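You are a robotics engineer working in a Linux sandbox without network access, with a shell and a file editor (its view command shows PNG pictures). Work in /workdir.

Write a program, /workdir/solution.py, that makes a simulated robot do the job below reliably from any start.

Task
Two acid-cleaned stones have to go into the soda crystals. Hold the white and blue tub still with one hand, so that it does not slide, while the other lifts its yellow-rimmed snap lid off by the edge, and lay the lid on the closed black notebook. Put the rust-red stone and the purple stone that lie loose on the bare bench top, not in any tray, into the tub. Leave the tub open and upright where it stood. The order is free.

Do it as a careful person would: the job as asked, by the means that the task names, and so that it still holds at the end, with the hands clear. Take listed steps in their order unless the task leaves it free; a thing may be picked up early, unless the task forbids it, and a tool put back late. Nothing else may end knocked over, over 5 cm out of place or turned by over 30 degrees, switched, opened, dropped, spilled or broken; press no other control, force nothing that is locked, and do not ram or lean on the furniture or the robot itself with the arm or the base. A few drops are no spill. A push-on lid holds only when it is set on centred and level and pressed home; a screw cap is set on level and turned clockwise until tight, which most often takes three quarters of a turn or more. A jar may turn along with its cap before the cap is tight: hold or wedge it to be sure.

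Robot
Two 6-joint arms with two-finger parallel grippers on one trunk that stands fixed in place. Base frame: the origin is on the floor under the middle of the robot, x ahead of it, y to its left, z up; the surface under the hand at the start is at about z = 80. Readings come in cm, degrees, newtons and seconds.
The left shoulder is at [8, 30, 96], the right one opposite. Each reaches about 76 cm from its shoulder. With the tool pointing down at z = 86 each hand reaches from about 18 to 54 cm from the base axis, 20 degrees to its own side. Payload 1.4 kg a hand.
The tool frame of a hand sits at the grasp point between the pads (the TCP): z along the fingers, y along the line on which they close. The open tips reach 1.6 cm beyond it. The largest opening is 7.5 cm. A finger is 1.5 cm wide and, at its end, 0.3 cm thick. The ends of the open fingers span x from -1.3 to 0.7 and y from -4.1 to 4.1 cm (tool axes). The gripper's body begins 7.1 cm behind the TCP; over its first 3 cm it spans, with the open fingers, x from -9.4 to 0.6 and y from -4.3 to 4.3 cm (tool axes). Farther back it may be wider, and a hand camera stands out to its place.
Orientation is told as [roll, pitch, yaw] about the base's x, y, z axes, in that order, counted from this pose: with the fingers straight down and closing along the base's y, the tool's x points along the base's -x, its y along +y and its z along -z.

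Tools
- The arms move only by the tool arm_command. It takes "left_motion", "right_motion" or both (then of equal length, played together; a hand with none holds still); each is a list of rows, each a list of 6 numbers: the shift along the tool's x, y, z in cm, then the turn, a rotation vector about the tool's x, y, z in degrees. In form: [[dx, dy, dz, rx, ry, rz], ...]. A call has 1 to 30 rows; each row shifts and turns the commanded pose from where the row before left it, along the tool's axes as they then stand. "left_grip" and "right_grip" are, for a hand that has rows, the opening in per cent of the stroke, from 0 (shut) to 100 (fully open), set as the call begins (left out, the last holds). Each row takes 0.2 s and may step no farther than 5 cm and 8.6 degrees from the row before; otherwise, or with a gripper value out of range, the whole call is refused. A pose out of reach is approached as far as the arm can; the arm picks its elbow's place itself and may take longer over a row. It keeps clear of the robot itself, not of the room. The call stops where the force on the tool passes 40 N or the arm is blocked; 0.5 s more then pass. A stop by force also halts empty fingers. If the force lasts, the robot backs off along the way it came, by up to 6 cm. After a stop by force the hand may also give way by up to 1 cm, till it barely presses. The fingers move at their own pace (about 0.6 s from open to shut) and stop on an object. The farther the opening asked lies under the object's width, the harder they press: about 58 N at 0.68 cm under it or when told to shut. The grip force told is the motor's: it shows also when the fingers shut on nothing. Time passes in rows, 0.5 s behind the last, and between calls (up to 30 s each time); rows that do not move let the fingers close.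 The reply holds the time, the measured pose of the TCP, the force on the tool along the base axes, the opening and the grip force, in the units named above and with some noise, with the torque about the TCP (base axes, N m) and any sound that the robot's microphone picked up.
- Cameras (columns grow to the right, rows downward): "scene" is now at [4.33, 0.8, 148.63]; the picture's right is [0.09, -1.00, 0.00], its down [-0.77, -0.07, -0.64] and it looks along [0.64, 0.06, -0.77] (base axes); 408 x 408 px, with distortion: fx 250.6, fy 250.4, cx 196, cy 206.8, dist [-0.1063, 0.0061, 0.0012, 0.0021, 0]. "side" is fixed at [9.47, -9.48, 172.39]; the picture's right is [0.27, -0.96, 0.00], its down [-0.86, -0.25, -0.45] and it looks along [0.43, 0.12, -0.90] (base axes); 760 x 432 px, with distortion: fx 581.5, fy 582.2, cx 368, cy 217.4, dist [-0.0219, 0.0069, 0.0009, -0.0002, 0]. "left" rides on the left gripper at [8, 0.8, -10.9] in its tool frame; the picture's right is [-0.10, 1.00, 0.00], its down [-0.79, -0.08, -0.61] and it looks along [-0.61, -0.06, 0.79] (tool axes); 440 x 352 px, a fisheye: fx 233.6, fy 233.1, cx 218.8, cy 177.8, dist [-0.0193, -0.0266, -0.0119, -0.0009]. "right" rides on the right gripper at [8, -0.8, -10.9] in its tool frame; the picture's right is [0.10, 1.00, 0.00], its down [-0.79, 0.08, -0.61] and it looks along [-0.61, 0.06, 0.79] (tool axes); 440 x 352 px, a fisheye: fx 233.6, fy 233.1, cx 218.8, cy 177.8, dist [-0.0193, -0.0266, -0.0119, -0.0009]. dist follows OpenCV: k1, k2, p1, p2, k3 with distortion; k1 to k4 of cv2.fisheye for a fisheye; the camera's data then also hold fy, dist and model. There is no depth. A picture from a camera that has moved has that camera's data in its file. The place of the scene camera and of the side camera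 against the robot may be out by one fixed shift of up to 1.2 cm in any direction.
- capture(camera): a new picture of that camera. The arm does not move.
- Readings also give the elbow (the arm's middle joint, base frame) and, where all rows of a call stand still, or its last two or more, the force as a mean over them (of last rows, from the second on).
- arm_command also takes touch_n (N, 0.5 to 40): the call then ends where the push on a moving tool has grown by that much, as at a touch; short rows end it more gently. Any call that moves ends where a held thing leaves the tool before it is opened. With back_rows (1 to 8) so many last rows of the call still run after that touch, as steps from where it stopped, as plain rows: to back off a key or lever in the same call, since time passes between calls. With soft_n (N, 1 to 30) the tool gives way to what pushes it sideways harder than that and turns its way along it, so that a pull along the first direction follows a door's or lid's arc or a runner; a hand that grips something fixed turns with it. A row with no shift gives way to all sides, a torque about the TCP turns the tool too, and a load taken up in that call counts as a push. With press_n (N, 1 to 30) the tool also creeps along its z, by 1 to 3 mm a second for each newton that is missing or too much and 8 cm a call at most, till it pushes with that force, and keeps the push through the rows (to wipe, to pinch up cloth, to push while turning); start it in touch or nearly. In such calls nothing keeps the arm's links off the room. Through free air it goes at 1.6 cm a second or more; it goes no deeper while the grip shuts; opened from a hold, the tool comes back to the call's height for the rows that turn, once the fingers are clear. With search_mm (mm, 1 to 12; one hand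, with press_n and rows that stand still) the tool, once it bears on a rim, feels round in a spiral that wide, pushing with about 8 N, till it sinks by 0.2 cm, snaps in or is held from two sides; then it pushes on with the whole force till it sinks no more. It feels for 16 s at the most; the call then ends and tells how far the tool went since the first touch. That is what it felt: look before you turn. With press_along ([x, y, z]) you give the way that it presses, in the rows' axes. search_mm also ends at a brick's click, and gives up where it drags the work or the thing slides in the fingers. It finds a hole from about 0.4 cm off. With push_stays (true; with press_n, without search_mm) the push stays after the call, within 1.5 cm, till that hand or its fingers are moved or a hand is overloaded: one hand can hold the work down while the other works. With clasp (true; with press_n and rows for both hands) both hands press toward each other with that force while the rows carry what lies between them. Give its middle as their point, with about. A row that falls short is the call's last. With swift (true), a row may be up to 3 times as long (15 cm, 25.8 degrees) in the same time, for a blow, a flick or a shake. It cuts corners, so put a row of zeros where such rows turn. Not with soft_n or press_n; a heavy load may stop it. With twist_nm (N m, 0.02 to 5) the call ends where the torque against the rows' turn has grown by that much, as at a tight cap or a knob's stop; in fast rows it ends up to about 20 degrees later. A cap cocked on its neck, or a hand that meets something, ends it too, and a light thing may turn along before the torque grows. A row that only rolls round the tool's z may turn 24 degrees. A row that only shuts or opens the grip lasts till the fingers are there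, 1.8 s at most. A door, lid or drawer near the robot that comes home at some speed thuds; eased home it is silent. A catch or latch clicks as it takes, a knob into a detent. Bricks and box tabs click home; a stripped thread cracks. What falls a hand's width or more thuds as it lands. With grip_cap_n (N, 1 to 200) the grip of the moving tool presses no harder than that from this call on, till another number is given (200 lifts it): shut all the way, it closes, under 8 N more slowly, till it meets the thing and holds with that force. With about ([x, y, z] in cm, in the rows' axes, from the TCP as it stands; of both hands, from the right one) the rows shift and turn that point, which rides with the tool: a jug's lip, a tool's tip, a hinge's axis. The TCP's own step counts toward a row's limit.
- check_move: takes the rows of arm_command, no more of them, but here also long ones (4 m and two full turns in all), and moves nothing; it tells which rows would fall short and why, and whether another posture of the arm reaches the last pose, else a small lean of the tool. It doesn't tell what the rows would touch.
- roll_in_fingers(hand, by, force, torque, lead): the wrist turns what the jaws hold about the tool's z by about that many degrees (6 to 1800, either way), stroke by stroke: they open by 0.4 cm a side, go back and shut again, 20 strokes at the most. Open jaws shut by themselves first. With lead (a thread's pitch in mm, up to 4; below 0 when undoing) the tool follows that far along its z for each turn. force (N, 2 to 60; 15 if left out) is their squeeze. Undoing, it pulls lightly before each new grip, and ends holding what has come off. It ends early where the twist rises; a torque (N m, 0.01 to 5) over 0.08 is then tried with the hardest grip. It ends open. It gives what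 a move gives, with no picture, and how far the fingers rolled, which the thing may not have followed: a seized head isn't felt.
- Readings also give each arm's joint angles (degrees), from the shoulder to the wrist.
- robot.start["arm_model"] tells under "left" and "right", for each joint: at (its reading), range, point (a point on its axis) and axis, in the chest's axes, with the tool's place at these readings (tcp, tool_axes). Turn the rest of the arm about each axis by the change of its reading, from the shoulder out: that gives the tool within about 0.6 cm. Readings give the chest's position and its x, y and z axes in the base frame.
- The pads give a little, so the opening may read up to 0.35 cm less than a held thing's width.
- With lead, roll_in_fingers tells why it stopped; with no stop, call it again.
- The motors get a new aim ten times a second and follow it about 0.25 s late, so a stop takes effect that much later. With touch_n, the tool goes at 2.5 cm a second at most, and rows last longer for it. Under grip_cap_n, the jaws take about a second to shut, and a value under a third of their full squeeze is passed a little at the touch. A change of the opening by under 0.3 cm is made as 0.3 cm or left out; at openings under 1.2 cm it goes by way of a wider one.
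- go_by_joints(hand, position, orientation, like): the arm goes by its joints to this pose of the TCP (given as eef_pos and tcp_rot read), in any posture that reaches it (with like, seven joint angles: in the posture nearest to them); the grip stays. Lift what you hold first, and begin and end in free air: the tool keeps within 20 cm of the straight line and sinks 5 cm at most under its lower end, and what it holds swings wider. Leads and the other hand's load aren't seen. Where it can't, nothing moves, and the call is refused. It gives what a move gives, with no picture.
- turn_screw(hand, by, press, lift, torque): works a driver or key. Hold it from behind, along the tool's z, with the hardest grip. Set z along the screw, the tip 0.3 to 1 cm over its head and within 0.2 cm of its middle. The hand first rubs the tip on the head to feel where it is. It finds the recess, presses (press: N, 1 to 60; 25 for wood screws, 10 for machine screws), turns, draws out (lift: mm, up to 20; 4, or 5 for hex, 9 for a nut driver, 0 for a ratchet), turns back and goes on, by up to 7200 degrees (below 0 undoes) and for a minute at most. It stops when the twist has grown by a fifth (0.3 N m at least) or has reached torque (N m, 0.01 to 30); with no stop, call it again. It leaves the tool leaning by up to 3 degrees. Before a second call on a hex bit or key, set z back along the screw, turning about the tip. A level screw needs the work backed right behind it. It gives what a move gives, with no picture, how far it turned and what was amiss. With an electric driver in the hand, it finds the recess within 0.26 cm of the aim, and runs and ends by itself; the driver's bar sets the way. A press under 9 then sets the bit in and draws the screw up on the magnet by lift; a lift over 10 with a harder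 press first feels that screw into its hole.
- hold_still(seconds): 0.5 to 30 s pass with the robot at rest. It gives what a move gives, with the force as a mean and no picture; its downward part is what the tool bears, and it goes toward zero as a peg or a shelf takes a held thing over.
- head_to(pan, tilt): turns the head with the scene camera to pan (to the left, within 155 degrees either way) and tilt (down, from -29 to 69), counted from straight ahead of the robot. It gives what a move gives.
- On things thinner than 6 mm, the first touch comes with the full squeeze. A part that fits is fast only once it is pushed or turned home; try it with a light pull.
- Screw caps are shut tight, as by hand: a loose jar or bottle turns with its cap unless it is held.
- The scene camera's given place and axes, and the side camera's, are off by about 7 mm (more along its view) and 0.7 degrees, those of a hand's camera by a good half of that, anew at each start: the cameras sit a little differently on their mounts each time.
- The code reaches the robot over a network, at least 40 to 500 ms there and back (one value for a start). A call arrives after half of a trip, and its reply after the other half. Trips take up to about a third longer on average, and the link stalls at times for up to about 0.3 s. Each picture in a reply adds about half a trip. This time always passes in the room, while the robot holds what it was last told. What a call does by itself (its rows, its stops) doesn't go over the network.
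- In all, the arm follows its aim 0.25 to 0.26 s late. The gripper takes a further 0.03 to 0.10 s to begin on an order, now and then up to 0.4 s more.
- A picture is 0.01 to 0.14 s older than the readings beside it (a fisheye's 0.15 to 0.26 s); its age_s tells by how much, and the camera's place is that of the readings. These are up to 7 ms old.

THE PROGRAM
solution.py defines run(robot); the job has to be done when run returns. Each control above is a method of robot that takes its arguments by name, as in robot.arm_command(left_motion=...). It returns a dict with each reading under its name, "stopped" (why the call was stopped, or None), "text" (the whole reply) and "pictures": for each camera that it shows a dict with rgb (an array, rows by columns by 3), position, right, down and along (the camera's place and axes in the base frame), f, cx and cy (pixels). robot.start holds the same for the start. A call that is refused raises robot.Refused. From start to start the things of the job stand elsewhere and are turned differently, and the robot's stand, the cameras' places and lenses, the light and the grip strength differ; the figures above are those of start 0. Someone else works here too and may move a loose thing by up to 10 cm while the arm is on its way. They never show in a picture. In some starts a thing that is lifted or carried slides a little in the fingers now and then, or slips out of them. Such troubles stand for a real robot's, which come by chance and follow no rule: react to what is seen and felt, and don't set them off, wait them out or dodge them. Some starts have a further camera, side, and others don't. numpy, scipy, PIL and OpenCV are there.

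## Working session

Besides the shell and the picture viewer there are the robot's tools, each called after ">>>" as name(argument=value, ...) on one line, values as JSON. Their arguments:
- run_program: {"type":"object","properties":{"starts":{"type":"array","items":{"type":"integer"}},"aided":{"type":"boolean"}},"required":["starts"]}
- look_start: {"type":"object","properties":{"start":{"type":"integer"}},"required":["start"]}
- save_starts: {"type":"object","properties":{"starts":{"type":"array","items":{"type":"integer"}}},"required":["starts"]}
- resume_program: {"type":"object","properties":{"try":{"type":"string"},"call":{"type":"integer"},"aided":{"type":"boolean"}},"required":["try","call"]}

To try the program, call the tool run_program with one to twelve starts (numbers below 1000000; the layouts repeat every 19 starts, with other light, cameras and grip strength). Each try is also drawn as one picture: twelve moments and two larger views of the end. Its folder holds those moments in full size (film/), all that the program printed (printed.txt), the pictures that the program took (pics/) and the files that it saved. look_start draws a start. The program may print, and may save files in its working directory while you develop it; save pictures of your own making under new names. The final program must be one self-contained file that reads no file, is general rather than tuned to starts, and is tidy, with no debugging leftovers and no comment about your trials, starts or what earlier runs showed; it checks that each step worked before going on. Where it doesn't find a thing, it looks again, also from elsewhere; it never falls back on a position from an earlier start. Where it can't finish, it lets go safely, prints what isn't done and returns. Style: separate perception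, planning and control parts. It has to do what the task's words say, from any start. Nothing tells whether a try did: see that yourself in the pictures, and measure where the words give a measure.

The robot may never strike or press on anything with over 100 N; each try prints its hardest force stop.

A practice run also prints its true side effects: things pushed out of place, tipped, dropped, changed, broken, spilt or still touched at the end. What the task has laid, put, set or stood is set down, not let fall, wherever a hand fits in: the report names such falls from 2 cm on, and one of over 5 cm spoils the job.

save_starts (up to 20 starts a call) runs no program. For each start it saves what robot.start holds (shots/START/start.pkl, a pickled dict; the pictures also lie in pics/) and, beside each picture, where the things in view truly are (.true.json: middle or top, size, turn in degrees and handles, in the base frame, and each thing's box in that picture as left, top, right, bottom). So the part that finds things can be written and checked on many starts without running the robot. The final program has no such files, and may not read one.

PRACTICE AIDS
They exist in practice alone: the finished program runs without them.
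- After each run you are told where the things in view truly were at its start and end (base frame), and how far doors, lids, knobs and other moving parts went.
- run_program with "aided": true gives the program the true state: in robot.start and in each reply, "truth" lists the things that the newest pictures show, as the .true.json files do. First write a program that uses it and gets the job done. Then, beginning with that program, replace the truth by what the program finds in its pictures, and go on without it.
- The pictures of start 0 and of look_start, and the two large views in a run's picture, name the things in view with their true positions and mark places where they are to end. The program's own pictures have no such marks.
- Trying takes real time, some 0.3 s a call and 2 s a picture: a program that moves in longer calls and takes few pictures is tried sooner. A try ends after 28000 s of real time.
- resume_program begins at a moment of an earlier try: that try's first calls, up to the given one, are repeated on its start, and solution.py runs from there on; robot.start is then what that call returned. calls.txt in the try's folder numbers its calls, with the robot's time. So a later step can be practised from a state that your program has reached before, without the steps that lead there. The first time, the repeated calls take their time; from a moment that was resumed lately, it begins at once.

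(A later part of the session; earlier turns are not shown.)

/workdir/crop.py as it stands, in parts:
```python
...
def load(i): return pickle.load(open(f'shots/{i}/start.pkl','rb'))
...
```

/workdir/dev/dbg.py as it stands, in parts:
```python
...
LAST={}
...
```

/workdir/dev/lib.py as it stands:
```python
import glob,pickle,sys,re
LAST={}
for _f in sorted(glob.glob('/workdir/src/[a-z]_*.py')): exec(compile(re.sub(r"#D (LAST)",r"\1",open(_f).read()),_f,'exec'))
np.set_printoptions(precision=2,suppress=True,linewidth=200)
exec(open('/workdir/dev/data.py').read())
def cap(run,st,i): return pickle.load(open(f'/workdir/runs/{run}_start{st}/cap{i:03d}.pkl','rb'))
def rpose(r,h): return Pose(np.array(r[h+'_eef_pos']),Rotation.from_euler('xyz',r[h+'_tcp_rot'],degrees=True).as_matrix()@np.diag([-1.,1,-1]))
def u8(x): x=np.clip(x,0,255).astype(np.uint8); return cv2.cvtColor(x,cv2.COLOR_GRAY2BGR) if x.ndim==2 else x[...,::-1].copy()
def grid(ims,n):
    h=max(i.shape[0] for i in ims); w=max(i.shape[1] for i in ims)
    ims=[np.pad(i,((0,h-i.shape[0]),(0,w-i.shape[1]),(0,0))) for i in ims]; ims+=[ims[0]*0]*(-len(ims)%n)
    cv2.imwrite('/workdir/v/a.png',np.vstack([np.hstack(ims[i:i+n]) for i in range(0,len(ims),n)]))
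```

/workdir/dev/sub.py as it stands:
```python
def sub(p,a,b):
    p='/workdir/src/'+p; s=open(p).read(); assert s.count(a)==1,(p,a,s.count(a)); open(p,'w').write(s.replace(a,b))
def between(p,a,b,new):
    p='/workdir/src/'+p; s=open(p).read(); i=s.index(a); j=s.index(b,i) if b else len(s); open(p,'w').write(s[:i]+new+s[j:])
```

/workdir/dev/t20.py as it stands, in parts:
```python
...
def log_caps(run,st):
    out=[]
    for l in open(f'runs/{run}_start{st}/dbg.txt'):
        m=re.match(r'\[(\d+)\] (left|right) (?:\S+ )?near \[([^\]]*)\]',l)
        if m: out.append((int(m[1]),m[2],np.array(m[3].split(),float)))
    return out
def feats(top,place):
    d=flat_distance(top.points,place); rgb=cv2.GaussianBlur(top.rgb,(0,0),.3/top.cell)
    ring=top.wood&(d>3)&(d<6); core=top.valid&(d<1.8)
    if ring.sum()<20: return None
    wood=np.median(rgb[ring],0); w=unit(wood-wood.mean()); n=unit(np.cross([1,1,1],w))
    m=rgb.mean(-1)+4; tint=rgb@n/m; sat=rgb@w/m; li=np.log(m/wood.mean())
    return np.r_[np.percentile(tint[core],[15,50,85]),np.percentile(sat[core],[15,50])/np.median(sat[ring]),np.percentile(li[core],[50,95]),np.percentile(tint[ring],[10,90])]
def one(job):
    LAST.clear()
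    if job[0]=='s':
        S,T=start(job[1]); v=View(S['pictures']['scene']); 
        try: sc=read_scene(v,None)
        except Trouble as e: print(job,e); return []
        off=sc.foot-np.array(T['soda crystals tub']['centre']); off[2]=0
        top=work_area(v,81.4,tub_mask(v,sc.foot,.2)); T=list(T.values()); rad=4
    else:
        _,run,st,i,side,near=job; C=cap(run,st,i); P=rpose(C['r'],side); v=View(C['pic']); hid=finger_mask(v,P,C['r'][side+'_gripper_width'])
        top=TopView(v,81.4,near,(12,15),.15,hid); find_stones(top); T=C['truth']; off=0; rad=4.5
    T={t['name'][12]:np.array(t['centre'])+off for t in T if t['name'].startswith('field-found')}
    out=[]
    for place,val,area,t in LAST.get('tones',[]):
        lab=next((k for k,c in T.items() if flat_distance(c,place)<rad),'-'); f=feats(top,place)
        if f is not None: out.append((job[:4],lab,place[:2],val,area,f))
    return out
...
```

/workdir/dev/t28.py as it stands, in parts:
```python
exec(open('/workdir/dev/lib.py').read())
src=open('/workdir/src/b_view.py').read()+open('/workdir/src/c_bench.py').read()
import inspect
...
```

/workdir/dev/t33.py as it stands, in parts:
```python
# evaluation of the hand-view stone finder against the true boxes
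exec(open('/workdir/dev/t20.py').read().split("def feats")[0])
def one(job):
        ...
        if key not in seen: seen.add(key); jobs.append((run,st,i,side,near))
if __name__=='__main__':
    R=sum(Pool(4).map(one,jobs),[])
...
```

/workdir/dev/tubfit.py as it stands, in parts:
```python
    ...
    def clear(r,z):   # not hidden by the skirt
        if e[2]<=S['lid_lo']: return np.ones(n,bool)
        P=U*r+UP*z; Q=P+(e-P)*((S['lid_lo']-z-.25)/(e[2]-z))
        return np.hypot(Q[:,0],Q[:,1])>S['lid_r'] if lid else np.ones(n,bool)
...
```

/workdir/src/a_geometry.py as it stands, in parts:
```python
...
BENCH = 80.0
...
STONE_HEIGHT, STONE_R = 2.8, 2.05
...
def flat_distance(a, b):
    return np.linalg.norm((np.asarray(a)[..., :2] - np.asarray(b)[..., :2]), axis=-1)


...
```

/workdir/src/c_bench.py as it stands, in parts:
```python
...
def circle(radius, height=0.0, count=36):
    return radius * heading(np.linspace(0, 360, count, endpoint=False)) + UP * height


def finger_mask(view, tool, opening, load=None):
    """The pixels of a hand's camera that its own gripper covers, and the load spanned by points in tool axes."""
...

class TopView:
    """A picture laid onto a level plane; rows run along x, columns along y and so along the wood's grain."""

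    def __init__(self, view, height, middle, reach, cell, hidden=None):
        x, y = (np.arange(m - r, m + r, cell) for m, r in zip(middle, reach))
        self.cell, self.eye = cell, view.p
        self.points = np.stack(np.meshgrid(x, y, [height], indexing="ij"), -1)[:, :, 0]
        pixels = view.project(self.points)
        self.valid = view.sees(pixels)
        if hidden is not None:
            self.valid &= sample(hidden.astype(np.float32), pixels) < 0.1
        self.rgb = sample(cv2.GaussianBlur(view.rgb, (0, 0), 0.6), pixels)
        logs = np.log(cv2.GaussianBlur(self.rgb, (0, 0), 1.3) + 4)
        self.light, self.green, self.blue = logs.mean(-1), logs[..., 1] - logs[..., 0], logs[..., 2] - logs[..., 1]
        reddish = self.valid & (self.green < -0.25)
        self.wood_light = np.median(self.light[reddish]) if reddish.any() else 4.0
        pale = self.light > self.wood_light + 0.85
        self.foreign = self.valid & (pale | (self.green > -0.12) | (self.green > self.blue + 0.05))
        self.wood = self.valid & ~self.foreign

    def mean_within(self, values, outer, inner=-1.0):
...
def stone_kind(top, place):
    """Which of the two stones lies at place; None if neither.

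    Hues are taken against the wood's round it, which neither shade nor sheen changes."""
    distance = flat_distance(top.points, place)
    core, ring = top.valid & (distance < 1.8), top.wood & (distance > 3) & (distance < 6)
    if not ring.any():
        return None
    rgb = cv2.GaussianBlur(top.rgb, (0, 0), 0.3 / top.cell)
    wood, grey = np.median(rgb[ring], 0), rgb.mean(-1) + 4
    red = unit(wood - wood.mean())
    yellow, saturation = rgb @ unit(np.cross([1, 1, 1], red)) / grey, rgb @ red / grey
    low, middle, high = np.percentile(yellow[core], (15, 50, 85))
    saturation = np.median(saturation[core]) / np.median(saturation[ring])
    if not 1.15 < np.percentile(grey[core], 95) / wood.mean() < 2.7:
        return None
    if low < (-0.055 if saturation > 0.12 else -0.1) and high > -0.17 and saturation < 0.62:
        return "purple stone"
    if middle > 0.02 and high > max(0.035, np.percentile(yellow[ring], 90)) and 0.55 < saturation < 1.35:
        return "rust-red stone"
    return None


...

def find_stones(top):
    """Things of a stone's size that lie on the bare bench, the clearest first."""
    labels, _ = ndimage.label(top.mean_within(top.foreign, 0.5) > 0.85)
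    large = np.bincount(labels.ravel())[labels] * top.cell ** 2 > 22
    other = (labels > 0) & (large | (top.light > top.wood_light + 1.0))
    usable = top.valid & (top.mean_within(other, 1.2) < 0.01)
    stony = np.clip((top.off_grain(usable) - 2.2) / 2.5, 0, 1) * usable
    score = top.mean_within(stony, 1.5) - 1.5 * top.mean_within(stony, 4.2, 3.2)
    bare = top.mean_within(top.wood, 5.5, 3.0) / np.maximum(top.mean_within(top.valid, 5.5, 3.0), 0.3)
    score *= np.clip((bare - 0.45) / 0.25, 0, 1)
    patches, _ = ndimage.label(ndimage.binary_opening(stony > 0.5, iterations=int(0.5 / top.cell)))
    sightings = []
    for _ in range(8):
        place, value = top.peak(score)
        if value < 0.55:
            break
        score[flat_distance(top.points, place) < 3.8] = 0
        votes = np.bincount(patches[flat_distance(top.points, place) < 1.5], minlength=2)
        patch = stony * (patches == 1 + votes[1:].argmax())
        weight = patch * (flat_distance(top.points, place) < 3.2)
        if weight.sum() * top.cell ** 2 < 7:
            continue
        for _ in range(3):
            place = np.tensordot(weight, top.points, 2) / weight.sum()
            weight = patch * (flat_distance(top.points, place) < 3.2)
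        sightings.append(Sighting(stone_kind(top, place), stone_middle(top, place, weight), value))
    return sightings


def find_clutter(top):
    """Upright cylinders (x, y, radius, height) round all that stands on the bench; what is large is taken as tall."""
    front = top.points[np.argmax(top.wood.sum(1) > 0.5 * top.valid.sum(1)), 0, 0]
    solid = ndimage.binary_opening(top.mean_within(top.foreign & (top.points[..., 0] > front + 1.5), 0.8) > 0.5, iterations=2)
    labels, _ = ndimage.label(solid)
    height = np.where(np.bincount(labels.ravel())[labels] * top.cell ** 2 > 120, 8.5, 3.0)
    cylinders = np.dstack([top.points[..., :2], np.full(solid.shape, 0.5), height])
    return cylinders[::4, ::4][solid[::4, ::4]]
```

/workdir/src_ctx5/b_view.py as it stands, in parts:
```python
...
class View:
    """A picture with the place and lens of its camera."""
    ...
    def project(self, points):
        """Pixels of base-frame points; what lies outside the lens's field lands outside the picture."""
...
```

```bash
cd /workdir && cp -r src src_ctx6 && python3 - <<'EOF'
exec(open('/workdir/dev/sub.py').read())
f='src/c_bench.py'
between(f,'''class TopView:''','''        pixels = view.project(self.points)''','''class TopView:
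    """A picture laid onto a level plane; rows run along y and so along the wood's grain.

    Stretch takes the grid's own lengths, in which all its shapes are measured, to those on the plane."""

    def __init__(self, view, height, middle, reach, cell, hidden=None, stretch=np.eye(2)):
        grid = np.stack(np.meshgrid(*(np.arange(-r, r, cell) for r in reach), indexing="ij"), -1)
        self.cell, self.eye, self.shrink = cell, view.p, np.linalg.inv(stretch)
        self.points = np.dstack([grid @ stretch.T + middle[:2], np.full(grid.shape[:2], height)])
''')
sub(f,'''        self.wood_light = np.median(self.light[reddish]) if reddish.any() else 4.0
        pale = self.light > self.wood_light + 0.85
        self.foreign = self.valid & (pale | (self.green > -0.12) | (self.green > self.blue + 0.05))
        self.wood = self.valid & ~self.foreign
''','''        yellowness = self.green - self.blue
        self.wood_light, wood_yellowness = np.median([self.light[reddish], yellowness[reddish]], 1) if reddish.any() else (4, 0)
        pale = self.light > self.wood_light + 0.85
        self.foreign = self.valid & (pale | (self.green > -0.12) | (yellowness > wood_yellowness + 0.24))
        self.wood = self.valid & ~self.foreign

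    def distance(self, place):
        return np.linalg.norm((self.points - place)[..., :2] @ self.shrink.T, axis=-1)
''')
sub(f,"distance = flat_distance(top.points, place)\n    core","distance = top.distance(place)\n    core")
s=open(f).read(); a=s.index('def find_stones'); b=s.index('def find_clutter')
s=s[:a]+s[a:b].replace('flat_distance(top.points, place)','top.distance(place)')+'''def stones_round(view, hidden, place, reach):
    """The stones within reach of place, sought on a grid in which a stone at place looks round."""
    middle = np.r_[place[:2], BENCH + STONE_HEIGHT / 2]
    lean = (middle - view.p)[:2] / (view.p - middle)[2] * STONE_HEIGHT / 2 / STONE_R
    stretch = np.linalg.cholesky(np.eye(2) + np.outer(lean, lean))
    stones = find_stones(TopView(view, middle[2], middle, (reach + 7, reach + 10), 0.15, hidden, stretch))
    return [stone for stone in stones if flat_distance(stone.place, place) < reach]


'''+s[b:]
open(f,'w').write(s)
EOF
cat dev/sub.py; sed -n '/^class TopView/,/def distance/p' src/c_bench.py; python3 dev/t33.py
```

```text
def sub(p,a,b):
    p='/workdir/src/'+p; s=open(p).read(); assert s.count(a)==1,(p,a,s.count(a)); open(p,'w').write(s.replace(a,b))
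def between(p,a,b,new):
    p='/workdir/src/'+p; s=open(p).read(); i=s.index(a); j=s.index(b,i) if b else len(s); open(p,'w').write(s[:i]+new+s[j:])
class TopView:
    """A picture laid onto a level plane; rows run along x, columns along y and so along the wood's grain."""

    def __init__(self, view, height, middle, reach, cell, hidden=None):
        x, y = (np.arange(m - r, m + r, cell) for m, r in zip(middle, reach))
        self.cell, self.eye = cell, view.p
        self.points = np.stack(np.meshgrid(x, y, [height], indexing="ij"), -1)[:, :, 0]
        pixels = view.project(self.points)
        self.valid = view.sees(pixels)
        if hidden is not None:
            self.valid &= sample(hidden.astype(np.float32), pixels) < 0.1
        self.rgb = sample(cv2.GaussianBlur(view.rgb, (0, 0), 0.6), pixels)
        logs = np.log(cv2.GaussianBlur(self.rgb, (0, 0), 1.3) + 4)
        self.light, self.green, self.blue = logs.mean(-1), logs[..., 1] - logs[..., 0], logs[..., 2] - logs[..., 1]
        reddish = self.valid & (self.green < -0.25)
        self.wood_light = np.median(self.light[reddish]) if reddish.any() else 4.0
        pale = self.light > self.wood_light + 0.85
        self.foreign = self.valid & (pale | (self.green > -0.12) | (self.green > self.blue + 0.05))
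        self.wood = self.valid & ~self.foreign

    def mean_within(self, values, outer, inner=-1.0):
        """At each cell, the mean of values over a disc or a ring round it."""
        steps = np.arange(-int(outer / self.cell), int(outer / self.cell) + 1) * self.cell
        distance = np.hypot(*np.meshgrid(steps, steps))
        kernel = ((distance <= outer) & (distance > inner)).astype(np.float32)
        return cv2.filter2D(values.astype(np.float32), -1, kernel / kernel.sum(), borderType=cv2.BORDER_CONSTANT)

    def peak(self, score):
        index = np.unravel_index(score.argmax(), score.shape)
        return self.points[index], score[index]

    def beside(self, values, usable, side):
        """At each cell, the median of the usable values a stone's width to one side; NaN where there are too few."""
        pad = int(7.5 / self.cell)
        values = np.pad(np.where(usable[..., None], values, np.inf), ((0, 0), (pad, pad), (0, 0)), constant_values=np.inf)
        starts = pad + side * (np.linspace(2.8, 7.4, 11) / self.cell).astype(int)
        ranked = np.sort([values[:, start:start + usable.shape[1]] for start in starts], axis=0)
        count = np.isfinite(ranked).sum(0)
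        return np.where(count >= 4, np.take_along_axis(ranked, count[None] // 2, 0)[0], np.nan)

    def off_grain(self, usable):
        """How far each cell stands out from the wood on both its sides, in units of the wood's own scatter."""
        tone, distances = np.stack([self.light, self.green, self.blue], -1), []
        for side in (-1, 1):
            rest = tone - self.beside(tone, usable, side)
            usual = usable & np.isfinite(rest[..., 0])
            distance = np.full(usable.shape, np.nan)
            for _ in range(3):
                if usual.sum() < 200:
                    break
                scatter = np.cov(rest[usual].T) + np.diag([0.04, 0.007, 0.007]) ** 2
                colour = np.einsum("ijk,kl,ijl->ij", rest[..., 1:], np.linalg.inv(scatter[1:, 1:]), rest[..., 1:])
                distance = np.sqrt(colour + np.maximum(rest[..., 0], 0) ** 2 / scatter[0, 0])
                usual &= (distance < 3) & (rest[..., 0] > -0.2)
            distances.append(distance)
        return np.nan_to_num(np.fmin(*distances))


def work_area(view, height, hidden=None):
    return TopView(view, height, (55, 10), (28, 50), 0.25, hidden)


def find_lid(view, height):
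    """The middle of the lid, lying level with its top at height; None if it isn't seen."""
    top = work_area(view, height)
    yellow = (top.blue < -0.45) & (top.green > -0.35) & (top.light > top.wood_light + 0.3)
    pale = (top.light > top.wood_light + 0.6) & (abs(top.blue) < 0.25)
    middle, score = top.peak(top.mean_within(yellow, 5.8, 5.1) * top.mean_within(pale, 3.5))
    return middle if score > 0.35 else None


def find_notebook(view, hidden, lid):
    """The frame of the black notebook, roughly, which the loose lid may partly cover; None if it isn't seen."""
    top = work_area(view, BENCH + NOTEBOOK_TOP, hidden)
    black = top.valid & (top.green > -0.2) & (abs(top.blue) < 0.17) & (top.light < top.wood_light + 0.75)
    if lid is not None:
        black = np.where(flat_distance(top.points, lid) < LID_R + 0.8, 0.8, black)
    best, reach = (None, 0.6), int(16 / top.cell)
    offsets = np.stack(np.meshgrid(*[np.arange(-reach, reach + 1) * top.cell] * 2, indexing="ij"), -1)
    for yaw in range(0, 180, 6):
        beyond = (abs(offsets @ heading(np.array([yaw, yaw + 90]))[:, :2].T) - NOTEBOOK_HALF).max(-1)
        cover, margin = beyond < 0, (beyond > 0) & (beyond < 2)
        kernel = (cover / cover.sum() - margin / margin.sum()).astype(np.float32)
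        place, score = top.peak(cv2.filter2D(black.astype(np.float32), -1, kernel, borderType=cv2.BORDER_CONSTANT))
        best = max(best, (upright(place, yaw), score), key=lambda item: item[1])
    return best[0]


Sighting = namedtuple("Sighting", "kind place score")


def stone_kind(top, place):
    """Which of the two stones lies at place; None if neither.

    Hues are taken against the wood's round it, which neither shade nor sheen changes."""
    distance = flat_distance(top.points, place)
    core, ring = top.valid & (distance < 1.8), top.wood & (distance > 3) & (distance < 6)
    if not ring.any():
        return None
    rgb = cv2.GaussianBlur(top.rgb, (0, 0), 0.3 / top.cell)
    wood, grey = np.median(rgb[ring], 0), rgb.mean(-1) + 4
    red = unit(wood - wood.mean())
    yellow, saturation = rgb @ unit(np.cross([1, 1, 1], red)) / grey, rgb @ red / grey
    low, middle, high = np.percentile(yellow[core], (15, 50, 85))
    saturation = np.median(saturation[core]) / np.median(saturation[ring])
    if not 1.15 < np.percentile(grey[core], 95) / wood.mean() < 2.7:
        return None
    if low < (-0.055 if saturation > 0.12 else -0.1) and high > -0.17 and saturation < 0.62:
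        return "purple stone"
    if middle > 0.02 and high > max(0.035, np.percentile(yellow[ring], 90)) and 0.55 < saturation < 1.35:
        return "rust-red stone"
    return None


def stone_middle(top, place, weight):
    """The middle of a stone from the near end of its patch; its clean top can look like the wood."""
    away = unit((place - top.eye) * [1, 1, 0])
    slope = flat_distance(place, top.eye) / (top.eye[2] - place[2])
    along = (top.points[weight > 0.5] - place) @ away
    #D LAST.setdefault('patch',[]).append((place,weight,np.percentile(along,[1,99]),np.hypot(STONE_R, slope * STONE_HEIGHT / 2)))
    return place + away * (np.percentile(along, 2) + 1.12 * np.hypot(STONE_R, slope * STONE_HEIGHT / 2))


def find_stones(top):
    """Things of a stone's size that lie on the bare bench, the clearest first."""
    labels, _ = ndimage.label(top.mean_within(top.foreign, 0.5) > 0.85)
    large = np.bincount(labels.ravel())[labels] * top.cell ** 2 > 22
    other = (labels > 0) & (large | (top.light > top.wood_light + 1.0))
    usable = top.valid & (top.mean_within(other, 1.2) < 0.01)
    stony = np.clip((top.off_grain(usable) - 2.2) / 2.5, 0, 1) * usable
    score = top.mean_within(stony, 1.5) - 1.5 * top.mean_within(stony, 4.2, 3.2)
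    bare = top.mean_within(top.wood, 5.5, 3.0) / np.maximum(top.mean_within(top.valid, 5.5, 3.0), 0.3)
    score *= np.clip((bare - 0.45) / 0.25, 0, 1)
    patches, _ = ndimage.label(ndimage.binary_opening(stony > 0.5, iterations=int(0.5 / top.cell)))
    sightings = []
    for _ in range(8):
        place, value = top.peak(score)
        if value < 0.55:
            break
        score[flat_distance(top.points, place) < 3.8] = 0
        votes = np.bincount(patches[flat_distance(top.points, place) < 1.5], minlength=2)
        patch = stony * (patches == 1 + votes[1:].argmax())
        weight = patch * (flat_distance(top.points, place) < 3.2)
        if weight.sum() * top.cell ** 2 < 7:
            continue
        for _ in range(3):
            place = np.tensordot(weight, top.points, 2) / weight.sum()
            weight = patch * (flat_distance(top.points, place) < 3.2)
        sightings.append(Sighting(stone_kind(top, place), stone_middle(top, place, weight), value))
    return sightings


def find_clutter(top):
    """Upright cylinders (x, y, radius, height) round all that stands on the bench; what is large is taken as tall."""
    front = top.points[np.argmax(top.wood.sum(1) > 0.5 * top.valid.sum(1)), 0, 0]
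    solid = ndimage.binary_opening(top.mean_within(top.foreign & (top.points[..., 0] > front + 1.5), 0.8) > 0.5, iterations=2)
    labels, _ = ndimage.label(solid)
    height = np.where(np.bincount(labels.ravel())[labels] * top.cell ** 2 > 120, 8.5, 3.0)
    cylinders = np.dstack([top.points[..., :2], np.full(solid.shape, 0.5), height])
    return cylinders[::4, ::4][solid[::4, ::4]]
94 Counter({('ok', 5.5): 53, ('ok', 15): 8, ('miss', 5.5): 7, ('falsenone', 15): 7, ('nokind', 5.5): 4, ('miss', 15): 3, ('false', 5.5): 2, ('falsenone', 5.5): 2})
miss 035:6:157 rust-red stone 5.5 None
false 035:6:157 rust-red stone 5.5 [63.13  0.04  0.73]
miss 035:6:162 rust-red stone 5.5 None
false 038:13:29 rust-red stone 5.5 [68.1   3.36  0.7 ]
miss 038:13:39 rust-red stone 15 None
miss 038:13:42 rust-red stone 5.5 None
nokind 038:13:47 rust-red stone 5.5 [-1.49 -0.56  0.97]
miss 038:13:49 rust-red stone 15 None
miss 038:6:63 rust-red stone 5.5 None
miss 038:6:89 purple stone 5.5 None
nokind 043:13:45 rust-red stone 5.5 [-1.31 -0.5   0.97]
nokind 043:13:46 rust-red stone 5.5 [-1.4  -0.12  0.92]
miss 043:13:53 rust-red stone 5.5 None
nokind 043:13:71 rust-red stone 5.5 [-1.48 -0.42  0.97]
miss 043:2:34 purple stone 15 None
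miss 043:2:48 purple stone 5.5 None
mean [ 0.65 -0.21  0.9 ] sd [1.3  0.57 0.09] score p5 0.7393748879432678Traceback (most recent call last):
  File "<stdin>", line 3, in <module>
  File "<string>", line 4, in between
FileNotFoundError: [Errno 2] No such file or directory: '/workdir/src/src/c_bench.py'
```

```bash
cd /workdir && python3 - <<'EOF'
exec(open('/workdir/dev/sub.py').read())
f='c_bench.py'
between(f,'''class TopView:''','''        pixels = view.project(self.points)''','''class TopView:
    """A picture laid onto a level plane; the grid's rows run along y and so along the wood's grain.

    Stretch takes the grid's own lengths, in which all its shapes are measured, to those on the plane."""

    def __init__(self, view, height, middle, reach, cell, hidden=None, stretch=np.eye(2)):
        grid = np.stack(np.meshgrid(*(np.arange(-r, r, cell) for r in reach), indexing="ij"), -1)
        self.cell, self.eye, self.shrink = cell, view.p, np.linalg.inv(stretch)
        self.points = np.dstack([grid @ stretch.T + middle[:2], np.full(grid.shape[:2], height)])
''')
sub(f,'''        self.wood_light = np.median(self.light[reddish]) if reddish.any() else 4.0
        pale = self.light > self.wood_light + 0.85
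        self.foreign = self.valid & (pale | (self.green > -0.12) | (self.green > self.blue + 0.05))
        self.wood = self.valid & ~self.foreign
''','''        yellowness = self.green - self.blue
        self.wood_light, wood_yellowness = np.median([self.light[reddish], yellowness[reddish]], 1) if reddish.any() else (4, 0)
        pale = self.light > self.wood_light + 0.85
        self.foreign = self.valid & (pale | (self.green > -0.12) | (yellowness > wood_yellowness + 0.24))
        self.wood = self.valid & ~self.foreign

    def distance(self, place):
        return np.linalg.norm((self.points - place)[..., :2] @ self.shrink.T, axis=-1)
''')
sub(f,"distance = flat_distance(top.points, place)\n    core","distance = top.distance(place)\n    core")
f='src/'+f
s=open(f).read(); a=s.index('def find_stones'); b=s.index('def find_clutter')
s=s[:a]+s[a:b].replace('flat_distance(top.points, place)','top.distance(place)')+'''def stones_round(view, hidden, place, reach):
    """The stones within reach of place, sought on a grid in which a stone at place looks round."""
    middle = np.r_[place[:2], BENCH + STONE_HEIGHT / 2]
    lean = (middle - view.p)[:2] / (view.p - middle)[2] * STONE_HEIGHT / 2 / STONE_R
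    stretch = np.linalg.cholesky(np.eye(2) + np.outer(lean, lean))
    stones = find_stones(TopView(view, middle[2], middle, (reach + 7, reach + 10), 0.15, hidden, stretch))
    return [stone for stone in stones if flat_distance(stone.place, place) < reach]


'''+s[b:]
open(f,'w').write(s)
EOF
python3 dev/t33.py
```

```text
94 Counter({('ok', 5.5): 54, ('miss', 5.5): 7, ('ok', 15): 7, ('miss', 15): 4, ('nokind', 5.5): 3, ('falsenone', 15): 3, ('falsenone', 5.5): 2, ('false', 5.5): 1})
miss 035:6:157 rust-red stone 5.5 None
false 035:6:157 rust-red stone 5.5 [63.11  0.04  0.79]
miss 035:6:162 rust-red stone 5.5 None
miss 038:13:30 purple stone 5.5 None
miss 038:13:39 rust-red stone 15 None
nokind 038:13:42 rust-red stone 5.5 [-2.37  2.11  0.67]
nokind 038:13:47 rust-red stone 5.5 [-1.47 -0.57  0.93]
miss 038:13:49 rust-red stone 15 None
miss 038:6:63 rust-red stone 5.5 None
miss 038:6:89 purple stone 5.5 None
miss 043:13:44 rust-red stone 15 None
nokind 043:13:46 rust-red stone 5.5 [-2.2  -0.16  0.72]
miss 043:13:53 rust-red stone 5.5 None
miss 043:2:34 purple stone 15 None
miss 043:2:48 purple stone 5.5 None
mean [ 0.59 -0.19  0.9 ] sd [1.34 0.64 0.1 ] score p5 0.7165860742330551
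```

```bash
cd /workdir && cat > dev/t30.py <<'EOF'
# intermediate maps of find_stones: t30.py run:start:i ...
exec(open('/workdir/dev/t20.py').read().split("def feats")[0])
ims=[]; _fs=find_stones
def find_stones(top): LAST['top']=top; return _fs(top)
for a in sys.argv[1:]:
    run,st,i=a.split(':'); i=int(i); side,near=next((s,n) for k,s,n in log_caps(run,st) if k==i)
    C=cap(run,st,i); P=rpose(C['r'],side); v=View(C['pic']); LAST.clear()
    S=stones_round(v,finger_mask(v,P,C['r'][side+'_gripper_width']),near,5.5); top=LAST['top']
    im=u8(top.rgb*1.5); cv2.putText(im,a,(2,12),0,.45,(0,255,0),1)
    ims+=[im,u8(np.dstack([LAST['stony']*255,LAST['stony']*255,~LAST['usable']*120.])),u8(LAST['score']*255)]
    print(a,[(s.kind,s.place[:2],round(float(s.score),2)) for s in S],round(float(LAST['score'].max()),2))
grid(ims,6)
EOF
python3 - <<'EOF'
exec(open('/workdir/dev/sub.py').read())
sub('c_bench.py',"    patches, _ = ndimage.label(","    #D LAST.update(stony=stony,usable=usable,score=score.copy())\n    patches, _ = ndimage.label(")
EOF
python3 dev/t30.py 035:6:157 035:6:162 038:13:30 038:13:39 038:13:42 038:13:49 038:6:63 038:6:89 043:13:44 043:13:46 043:13:53 043:2:48
```

```text
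035:6:157 [('rust-red stone', array([63.11,  0.04]), 0.79)] 0.79
035:6:162 [('rust-red stone', array([61.33,  0.69]), 0.86)] 0.86
038:13:30 [] 0.97
038:13:39 [] 0.28
038:13:42 [(None, array([56.19, -2.65]), 0.67)] 0.67
038:13:49 [] 0.25
038:6:63 [('rust-red stone', array([61.91,  0.53]), 0.87)] 0.87
038:6:89 [('purple stone', array([47.5 ,  5.43]), 0.93)] 0.93
043:13:44 [('rust-red stone', array([57.92,  1.06]), 0.85)] 0.85
043:13:46 [(None, array([58.1 ,  1.55]), 0.72)] 0.79
043:13:53 [] 0.66
043:2:48 [] 0.55
```

View /workdir/v/a.png

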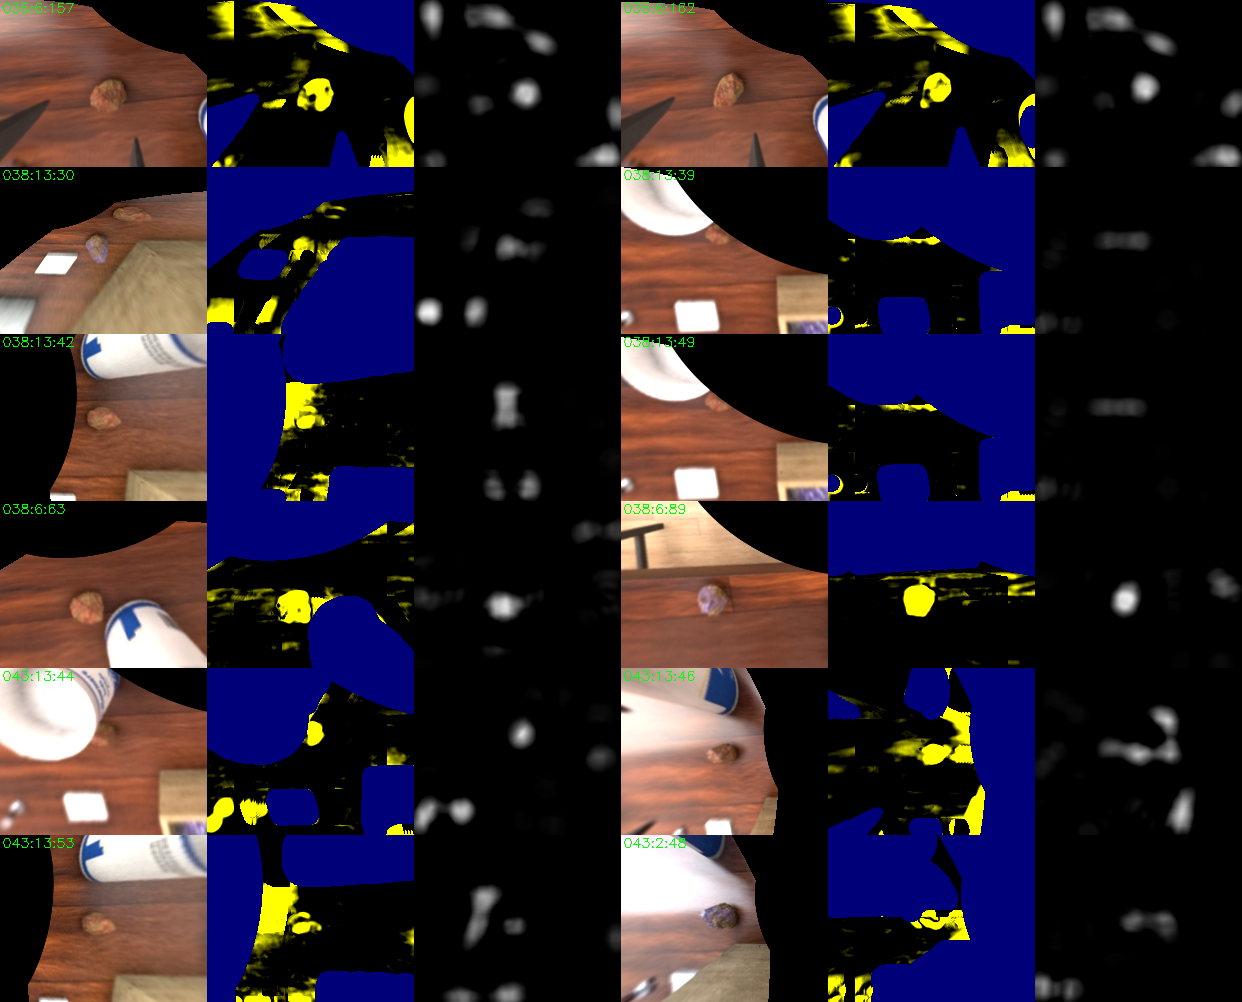

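```bash
cd /workdir && cat > dev/t34.py <<'EOF'
exec(open('/workdir/dev/t20.py').read().split("def feats")[0])
ims=[]; _fs=find_stones
def find_stones(top): LAST['top']=top; return _fs(top)
for a in sys.argv[1:]:
    run,st,i=a.split(':'); i=int(i); side,near=next((s,n) for k,s,n in log_caps(run,st) if k==i)
    C=cap(run,st,i); P=rpose(C['r'],side); v=View(C['pic']); LAST.clear()
    S=stones_round(v,finger_mask(v,P,C['r'][side+'_gripper_width']),near,5.5); top=LAST['top']
    im=u8(top.rgb*1.5); cv2.putText(im,a,(2,12),0,.45,(0,255,0),1)
    L=np.log(top.rgb+4); us=ndimage.binary_erosion(LAST['usable'],iterations=4)
    g=ndimage.gaussian_filter(L,(1.5,1.5,0),order=(0,1,0)); g=g-ndimage.median_filter(g,(1,31,1))
    e=np.sqrt(ndimage.gaussian_filter((g**2).sum(-1),2)); r=e/np.median(e[us])
    X=g[us]; X=X[(X**2).sum(1)<np.percentile((X**2).sum(1),85)]; Ci=np.linalg.inv(np.cov(X.T))
    e2=np.sqrt(ndimage.gaussian_filter(np.einsum('ijk,kl,ijl->ij',g,Ci,g),2)); r2=e2/np.median(e2[us])
    ims+=[im,u8(r*us*45),u8(r2*us*55)]
grid(ims,6)
EOF
python3 dev/t34.py 035:6:157 043:13:45 038:13:30 043:13:33 038:13:42 043:13:58 038:6:63 043:2:23 043:13:44 043:13:46 043:13:53 043:2:48 043:2:24 043:13:57
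```

```text
(no output)
```

View /workdir/v/a.png

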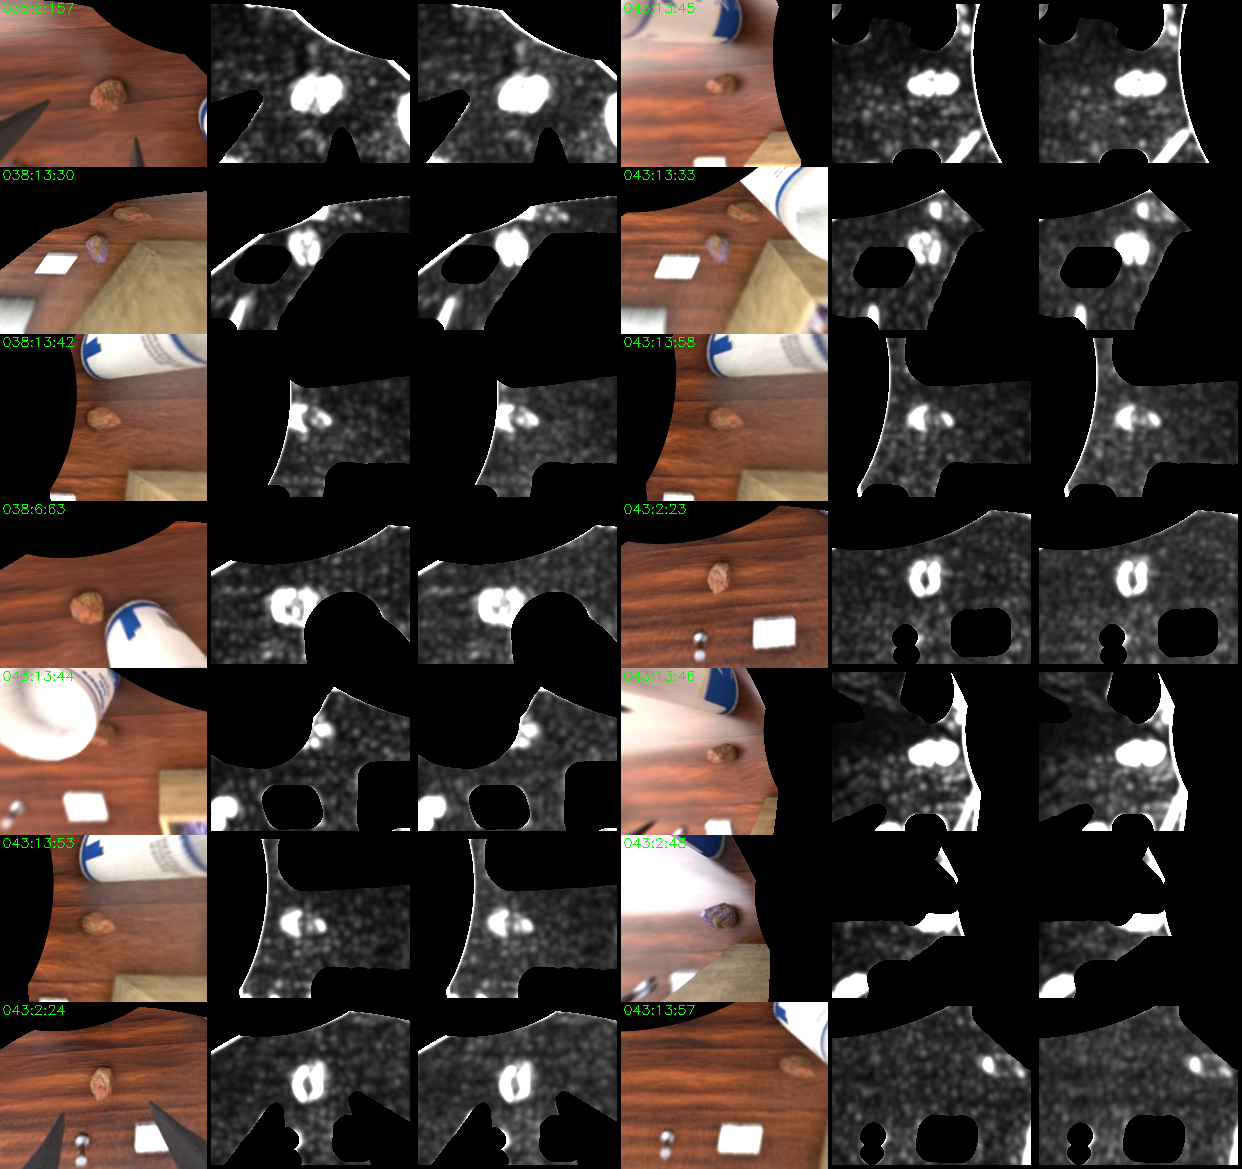

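```bash
cd /workdir && python3 - <<'EOF'
import json
d=json.load(open('/workdir/shots/0/pics/000_scene.true.json')); d=d if isinstance(d,list) else d.get('things') or list(d.values())[0]
print([t for t in d if 'jasper' in t['name']])
EOF
```

```text
[{'name': 'field-found jasper', 'centre': [51.2, 4.4, 81.4], 'size': [4.8, 3.5, 2.8], 'yaw': -169.0, 'tilt': 0, 'foot_top_z': [80.0, 82.8], 'box': [196, 220, 206, 234]}]
```

```bash
cd /workdir && sed -i "s/if nm not in TT: continue/if 'box' not in TT.get(nm,{}): continue/" dev/t35.py && (echo OLD; OLD=1 python3 dev/t35.py; for p in "" "blur=.35" "blur=.35,lo=1.8,hi=2.8" "lo=1.8,hi=2.8" ; do echo NEW $p; P=$p python3 dev/t35.py; done) 2>&1 | cut -c1-400
```

```text
OLD
Counter({'ok': 111, 'falsenone': 35, 'miss': 4, 'false': 3})
miss ['2(2)p', '5(5)r', '21(2)p', '40(2)p']
nokind []
wrong []
false ['2(2)p[61.9  5.   0.9]', '2(2)p[ 54.2 -28.7   0.6]', '21(2)p[61.   2.7  0.8]']
mean [0.53 0.04 0.96] sd [0.24 0.21 0.06] score p5 0.8680016696453094
NEW
Counter({'ok': 111, 'falsenone': 32, 'miss': 4, 'false': 3})
miss ['2(2)p', '6(6)r', '21(2)p', '40(2)p']
nokind []
wrong []
false ['2(2)p[ 54.2 -28.    0.7]', '25(6)r[74.8  8.1  0.7]', '38(0)r[ 43.1 -27.3   0.9]']
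mean [0.24 0.03 0.99] sd [0.32 0.2  0.03] score p5 0.9335953593254089
NEW blur=.35
Counter({'ok': 113, 'falsenone': 34, 'false': 4, 'miss': 2})
miss ['21(2)p', '40(2)p']
nokind []
wrong []
false ['2(2)p[ 54.1 -28.    0.7]', '7(7)r[ 44.1 -29.4   0.9]', '25(6)r[74.8  8.1  0.8]', '38(0)r[ 43.1 -27.3   1. ]']
mean [0.26 0.05 0.98] sd [0.36 0.22 0.04] score p5 0.9032225728034973
NEW blur=.35,lo=1.8,hi=2.8
Counter({'ok': 112, 'falsenone': 48, 'false': 3, 'miss': 2, 'nokind': 1})
miss ['16(16)p', '40(2)p']
nokind ['21(2)p']
wrong []
false ['2(2)p[ 54.1 -28.    0.7]', '25(6)r[74.7  8.   0.8]', '38(0)r[ 43.1 -27.2   1. ]']
mean [0.24 0.08 0.94] sd [0.41 0.22 0.07] score p5 0.7939345002174377
NEW lo=1.8,hi=2.8
Counter({'ok': 113, 'falsenone': 42, 'false': 3, 'miss': 2})
miss ['21(2)p', '40(2)p']
nokind []
wrong []
false ['2(2)p[ 54.1 -28.    0.7]', '25(6)r[74.8  8.   0.8]', '38(0)r[ 43.1 -27.3   1. ]']
mean [0.23 0.06 0.96] sd [0.36 0.21 0.05] score p5 0.8370805740356445
```

```bash
cd /workdir && cat > dev/t24.py <<'EOF'
# overlay of patches and middles in hand views:  t24.py [run:start:i ...]
exec(open('/workdir/dev/t33.py').read().split("if __name__")[0])
args=sys.argv[1:]
if args[0].isdigit(): k=int(args[0]); args=[f'{j[0]}:{j[1]}:{j[2]}' for j in jobs if j[4][2]>80.5][k::int(args[1])]
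ims=[]
for a in args:
    run,st,i=a.split(':'); i=int(i); side,near=next((s,n) for k,s,n in log_caps(run,st) if k==i)
    C=cap(run,st,i); P=rpose(C['r'],side); v=View(C['pic']); LAST.clear(); hid=finger_mask(v,P,C['r'][side+'_gripper_width'])
    O=old_find_stones(TopView(v,81.4,near,(12,15),.15,hid)) if 'old_find_stones' in globals() else []
    S=stones_round(v,hid,near,5.5); top=LAST['top']
    s=min(S,key=lambda s:flat_distance(s.place,near),default=None)
    c=v.project(near if s is None else s.place); z=2; o=np.round(c-41); 
    im=cv2.warpAffine(u8(v.rgb*1.4),np.float32([[z,0,-z*o[0]],[0,z,-z*o[1]]]),(82*z,82*z),flags=cv2.INTER_CUBIC)
    w=LAST['stony']; edge=(w>.5)&~ndimage.binary_erosion(w>.5)
    for p in v.project(top.points[edge]): cv2.circle(im,tuple(map(int,(p-o)*z)),0,(255,255,0),-1)
    for q in O: cv2.drawMarker(im,tuple(map(int,(v.project(q.place)-o)*z)),(0,255,0),0,9,1)
    if s: cv2.drawMarker(im,tuple(map(int,(v.project(s.place)-o)*z)),(255,0,255),1,9,2)
    cv2.putText(im,f"{a[1:]} "+(f"{str(s.kind)[:2]} {s.score:.2f}" if s else ''),(2,11),0,.42,(0,255,0),1)
    ims.append(im)
grid(ims,8)
EOF
P="lo=2,hi=3.1" python3 dev/t24.py 0 1; python3 -c "
import cv2; im=cv2.imread('/workdir/v/a.png'); print(im.shape)"
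```

```text
(1476, 1312, 3)
```

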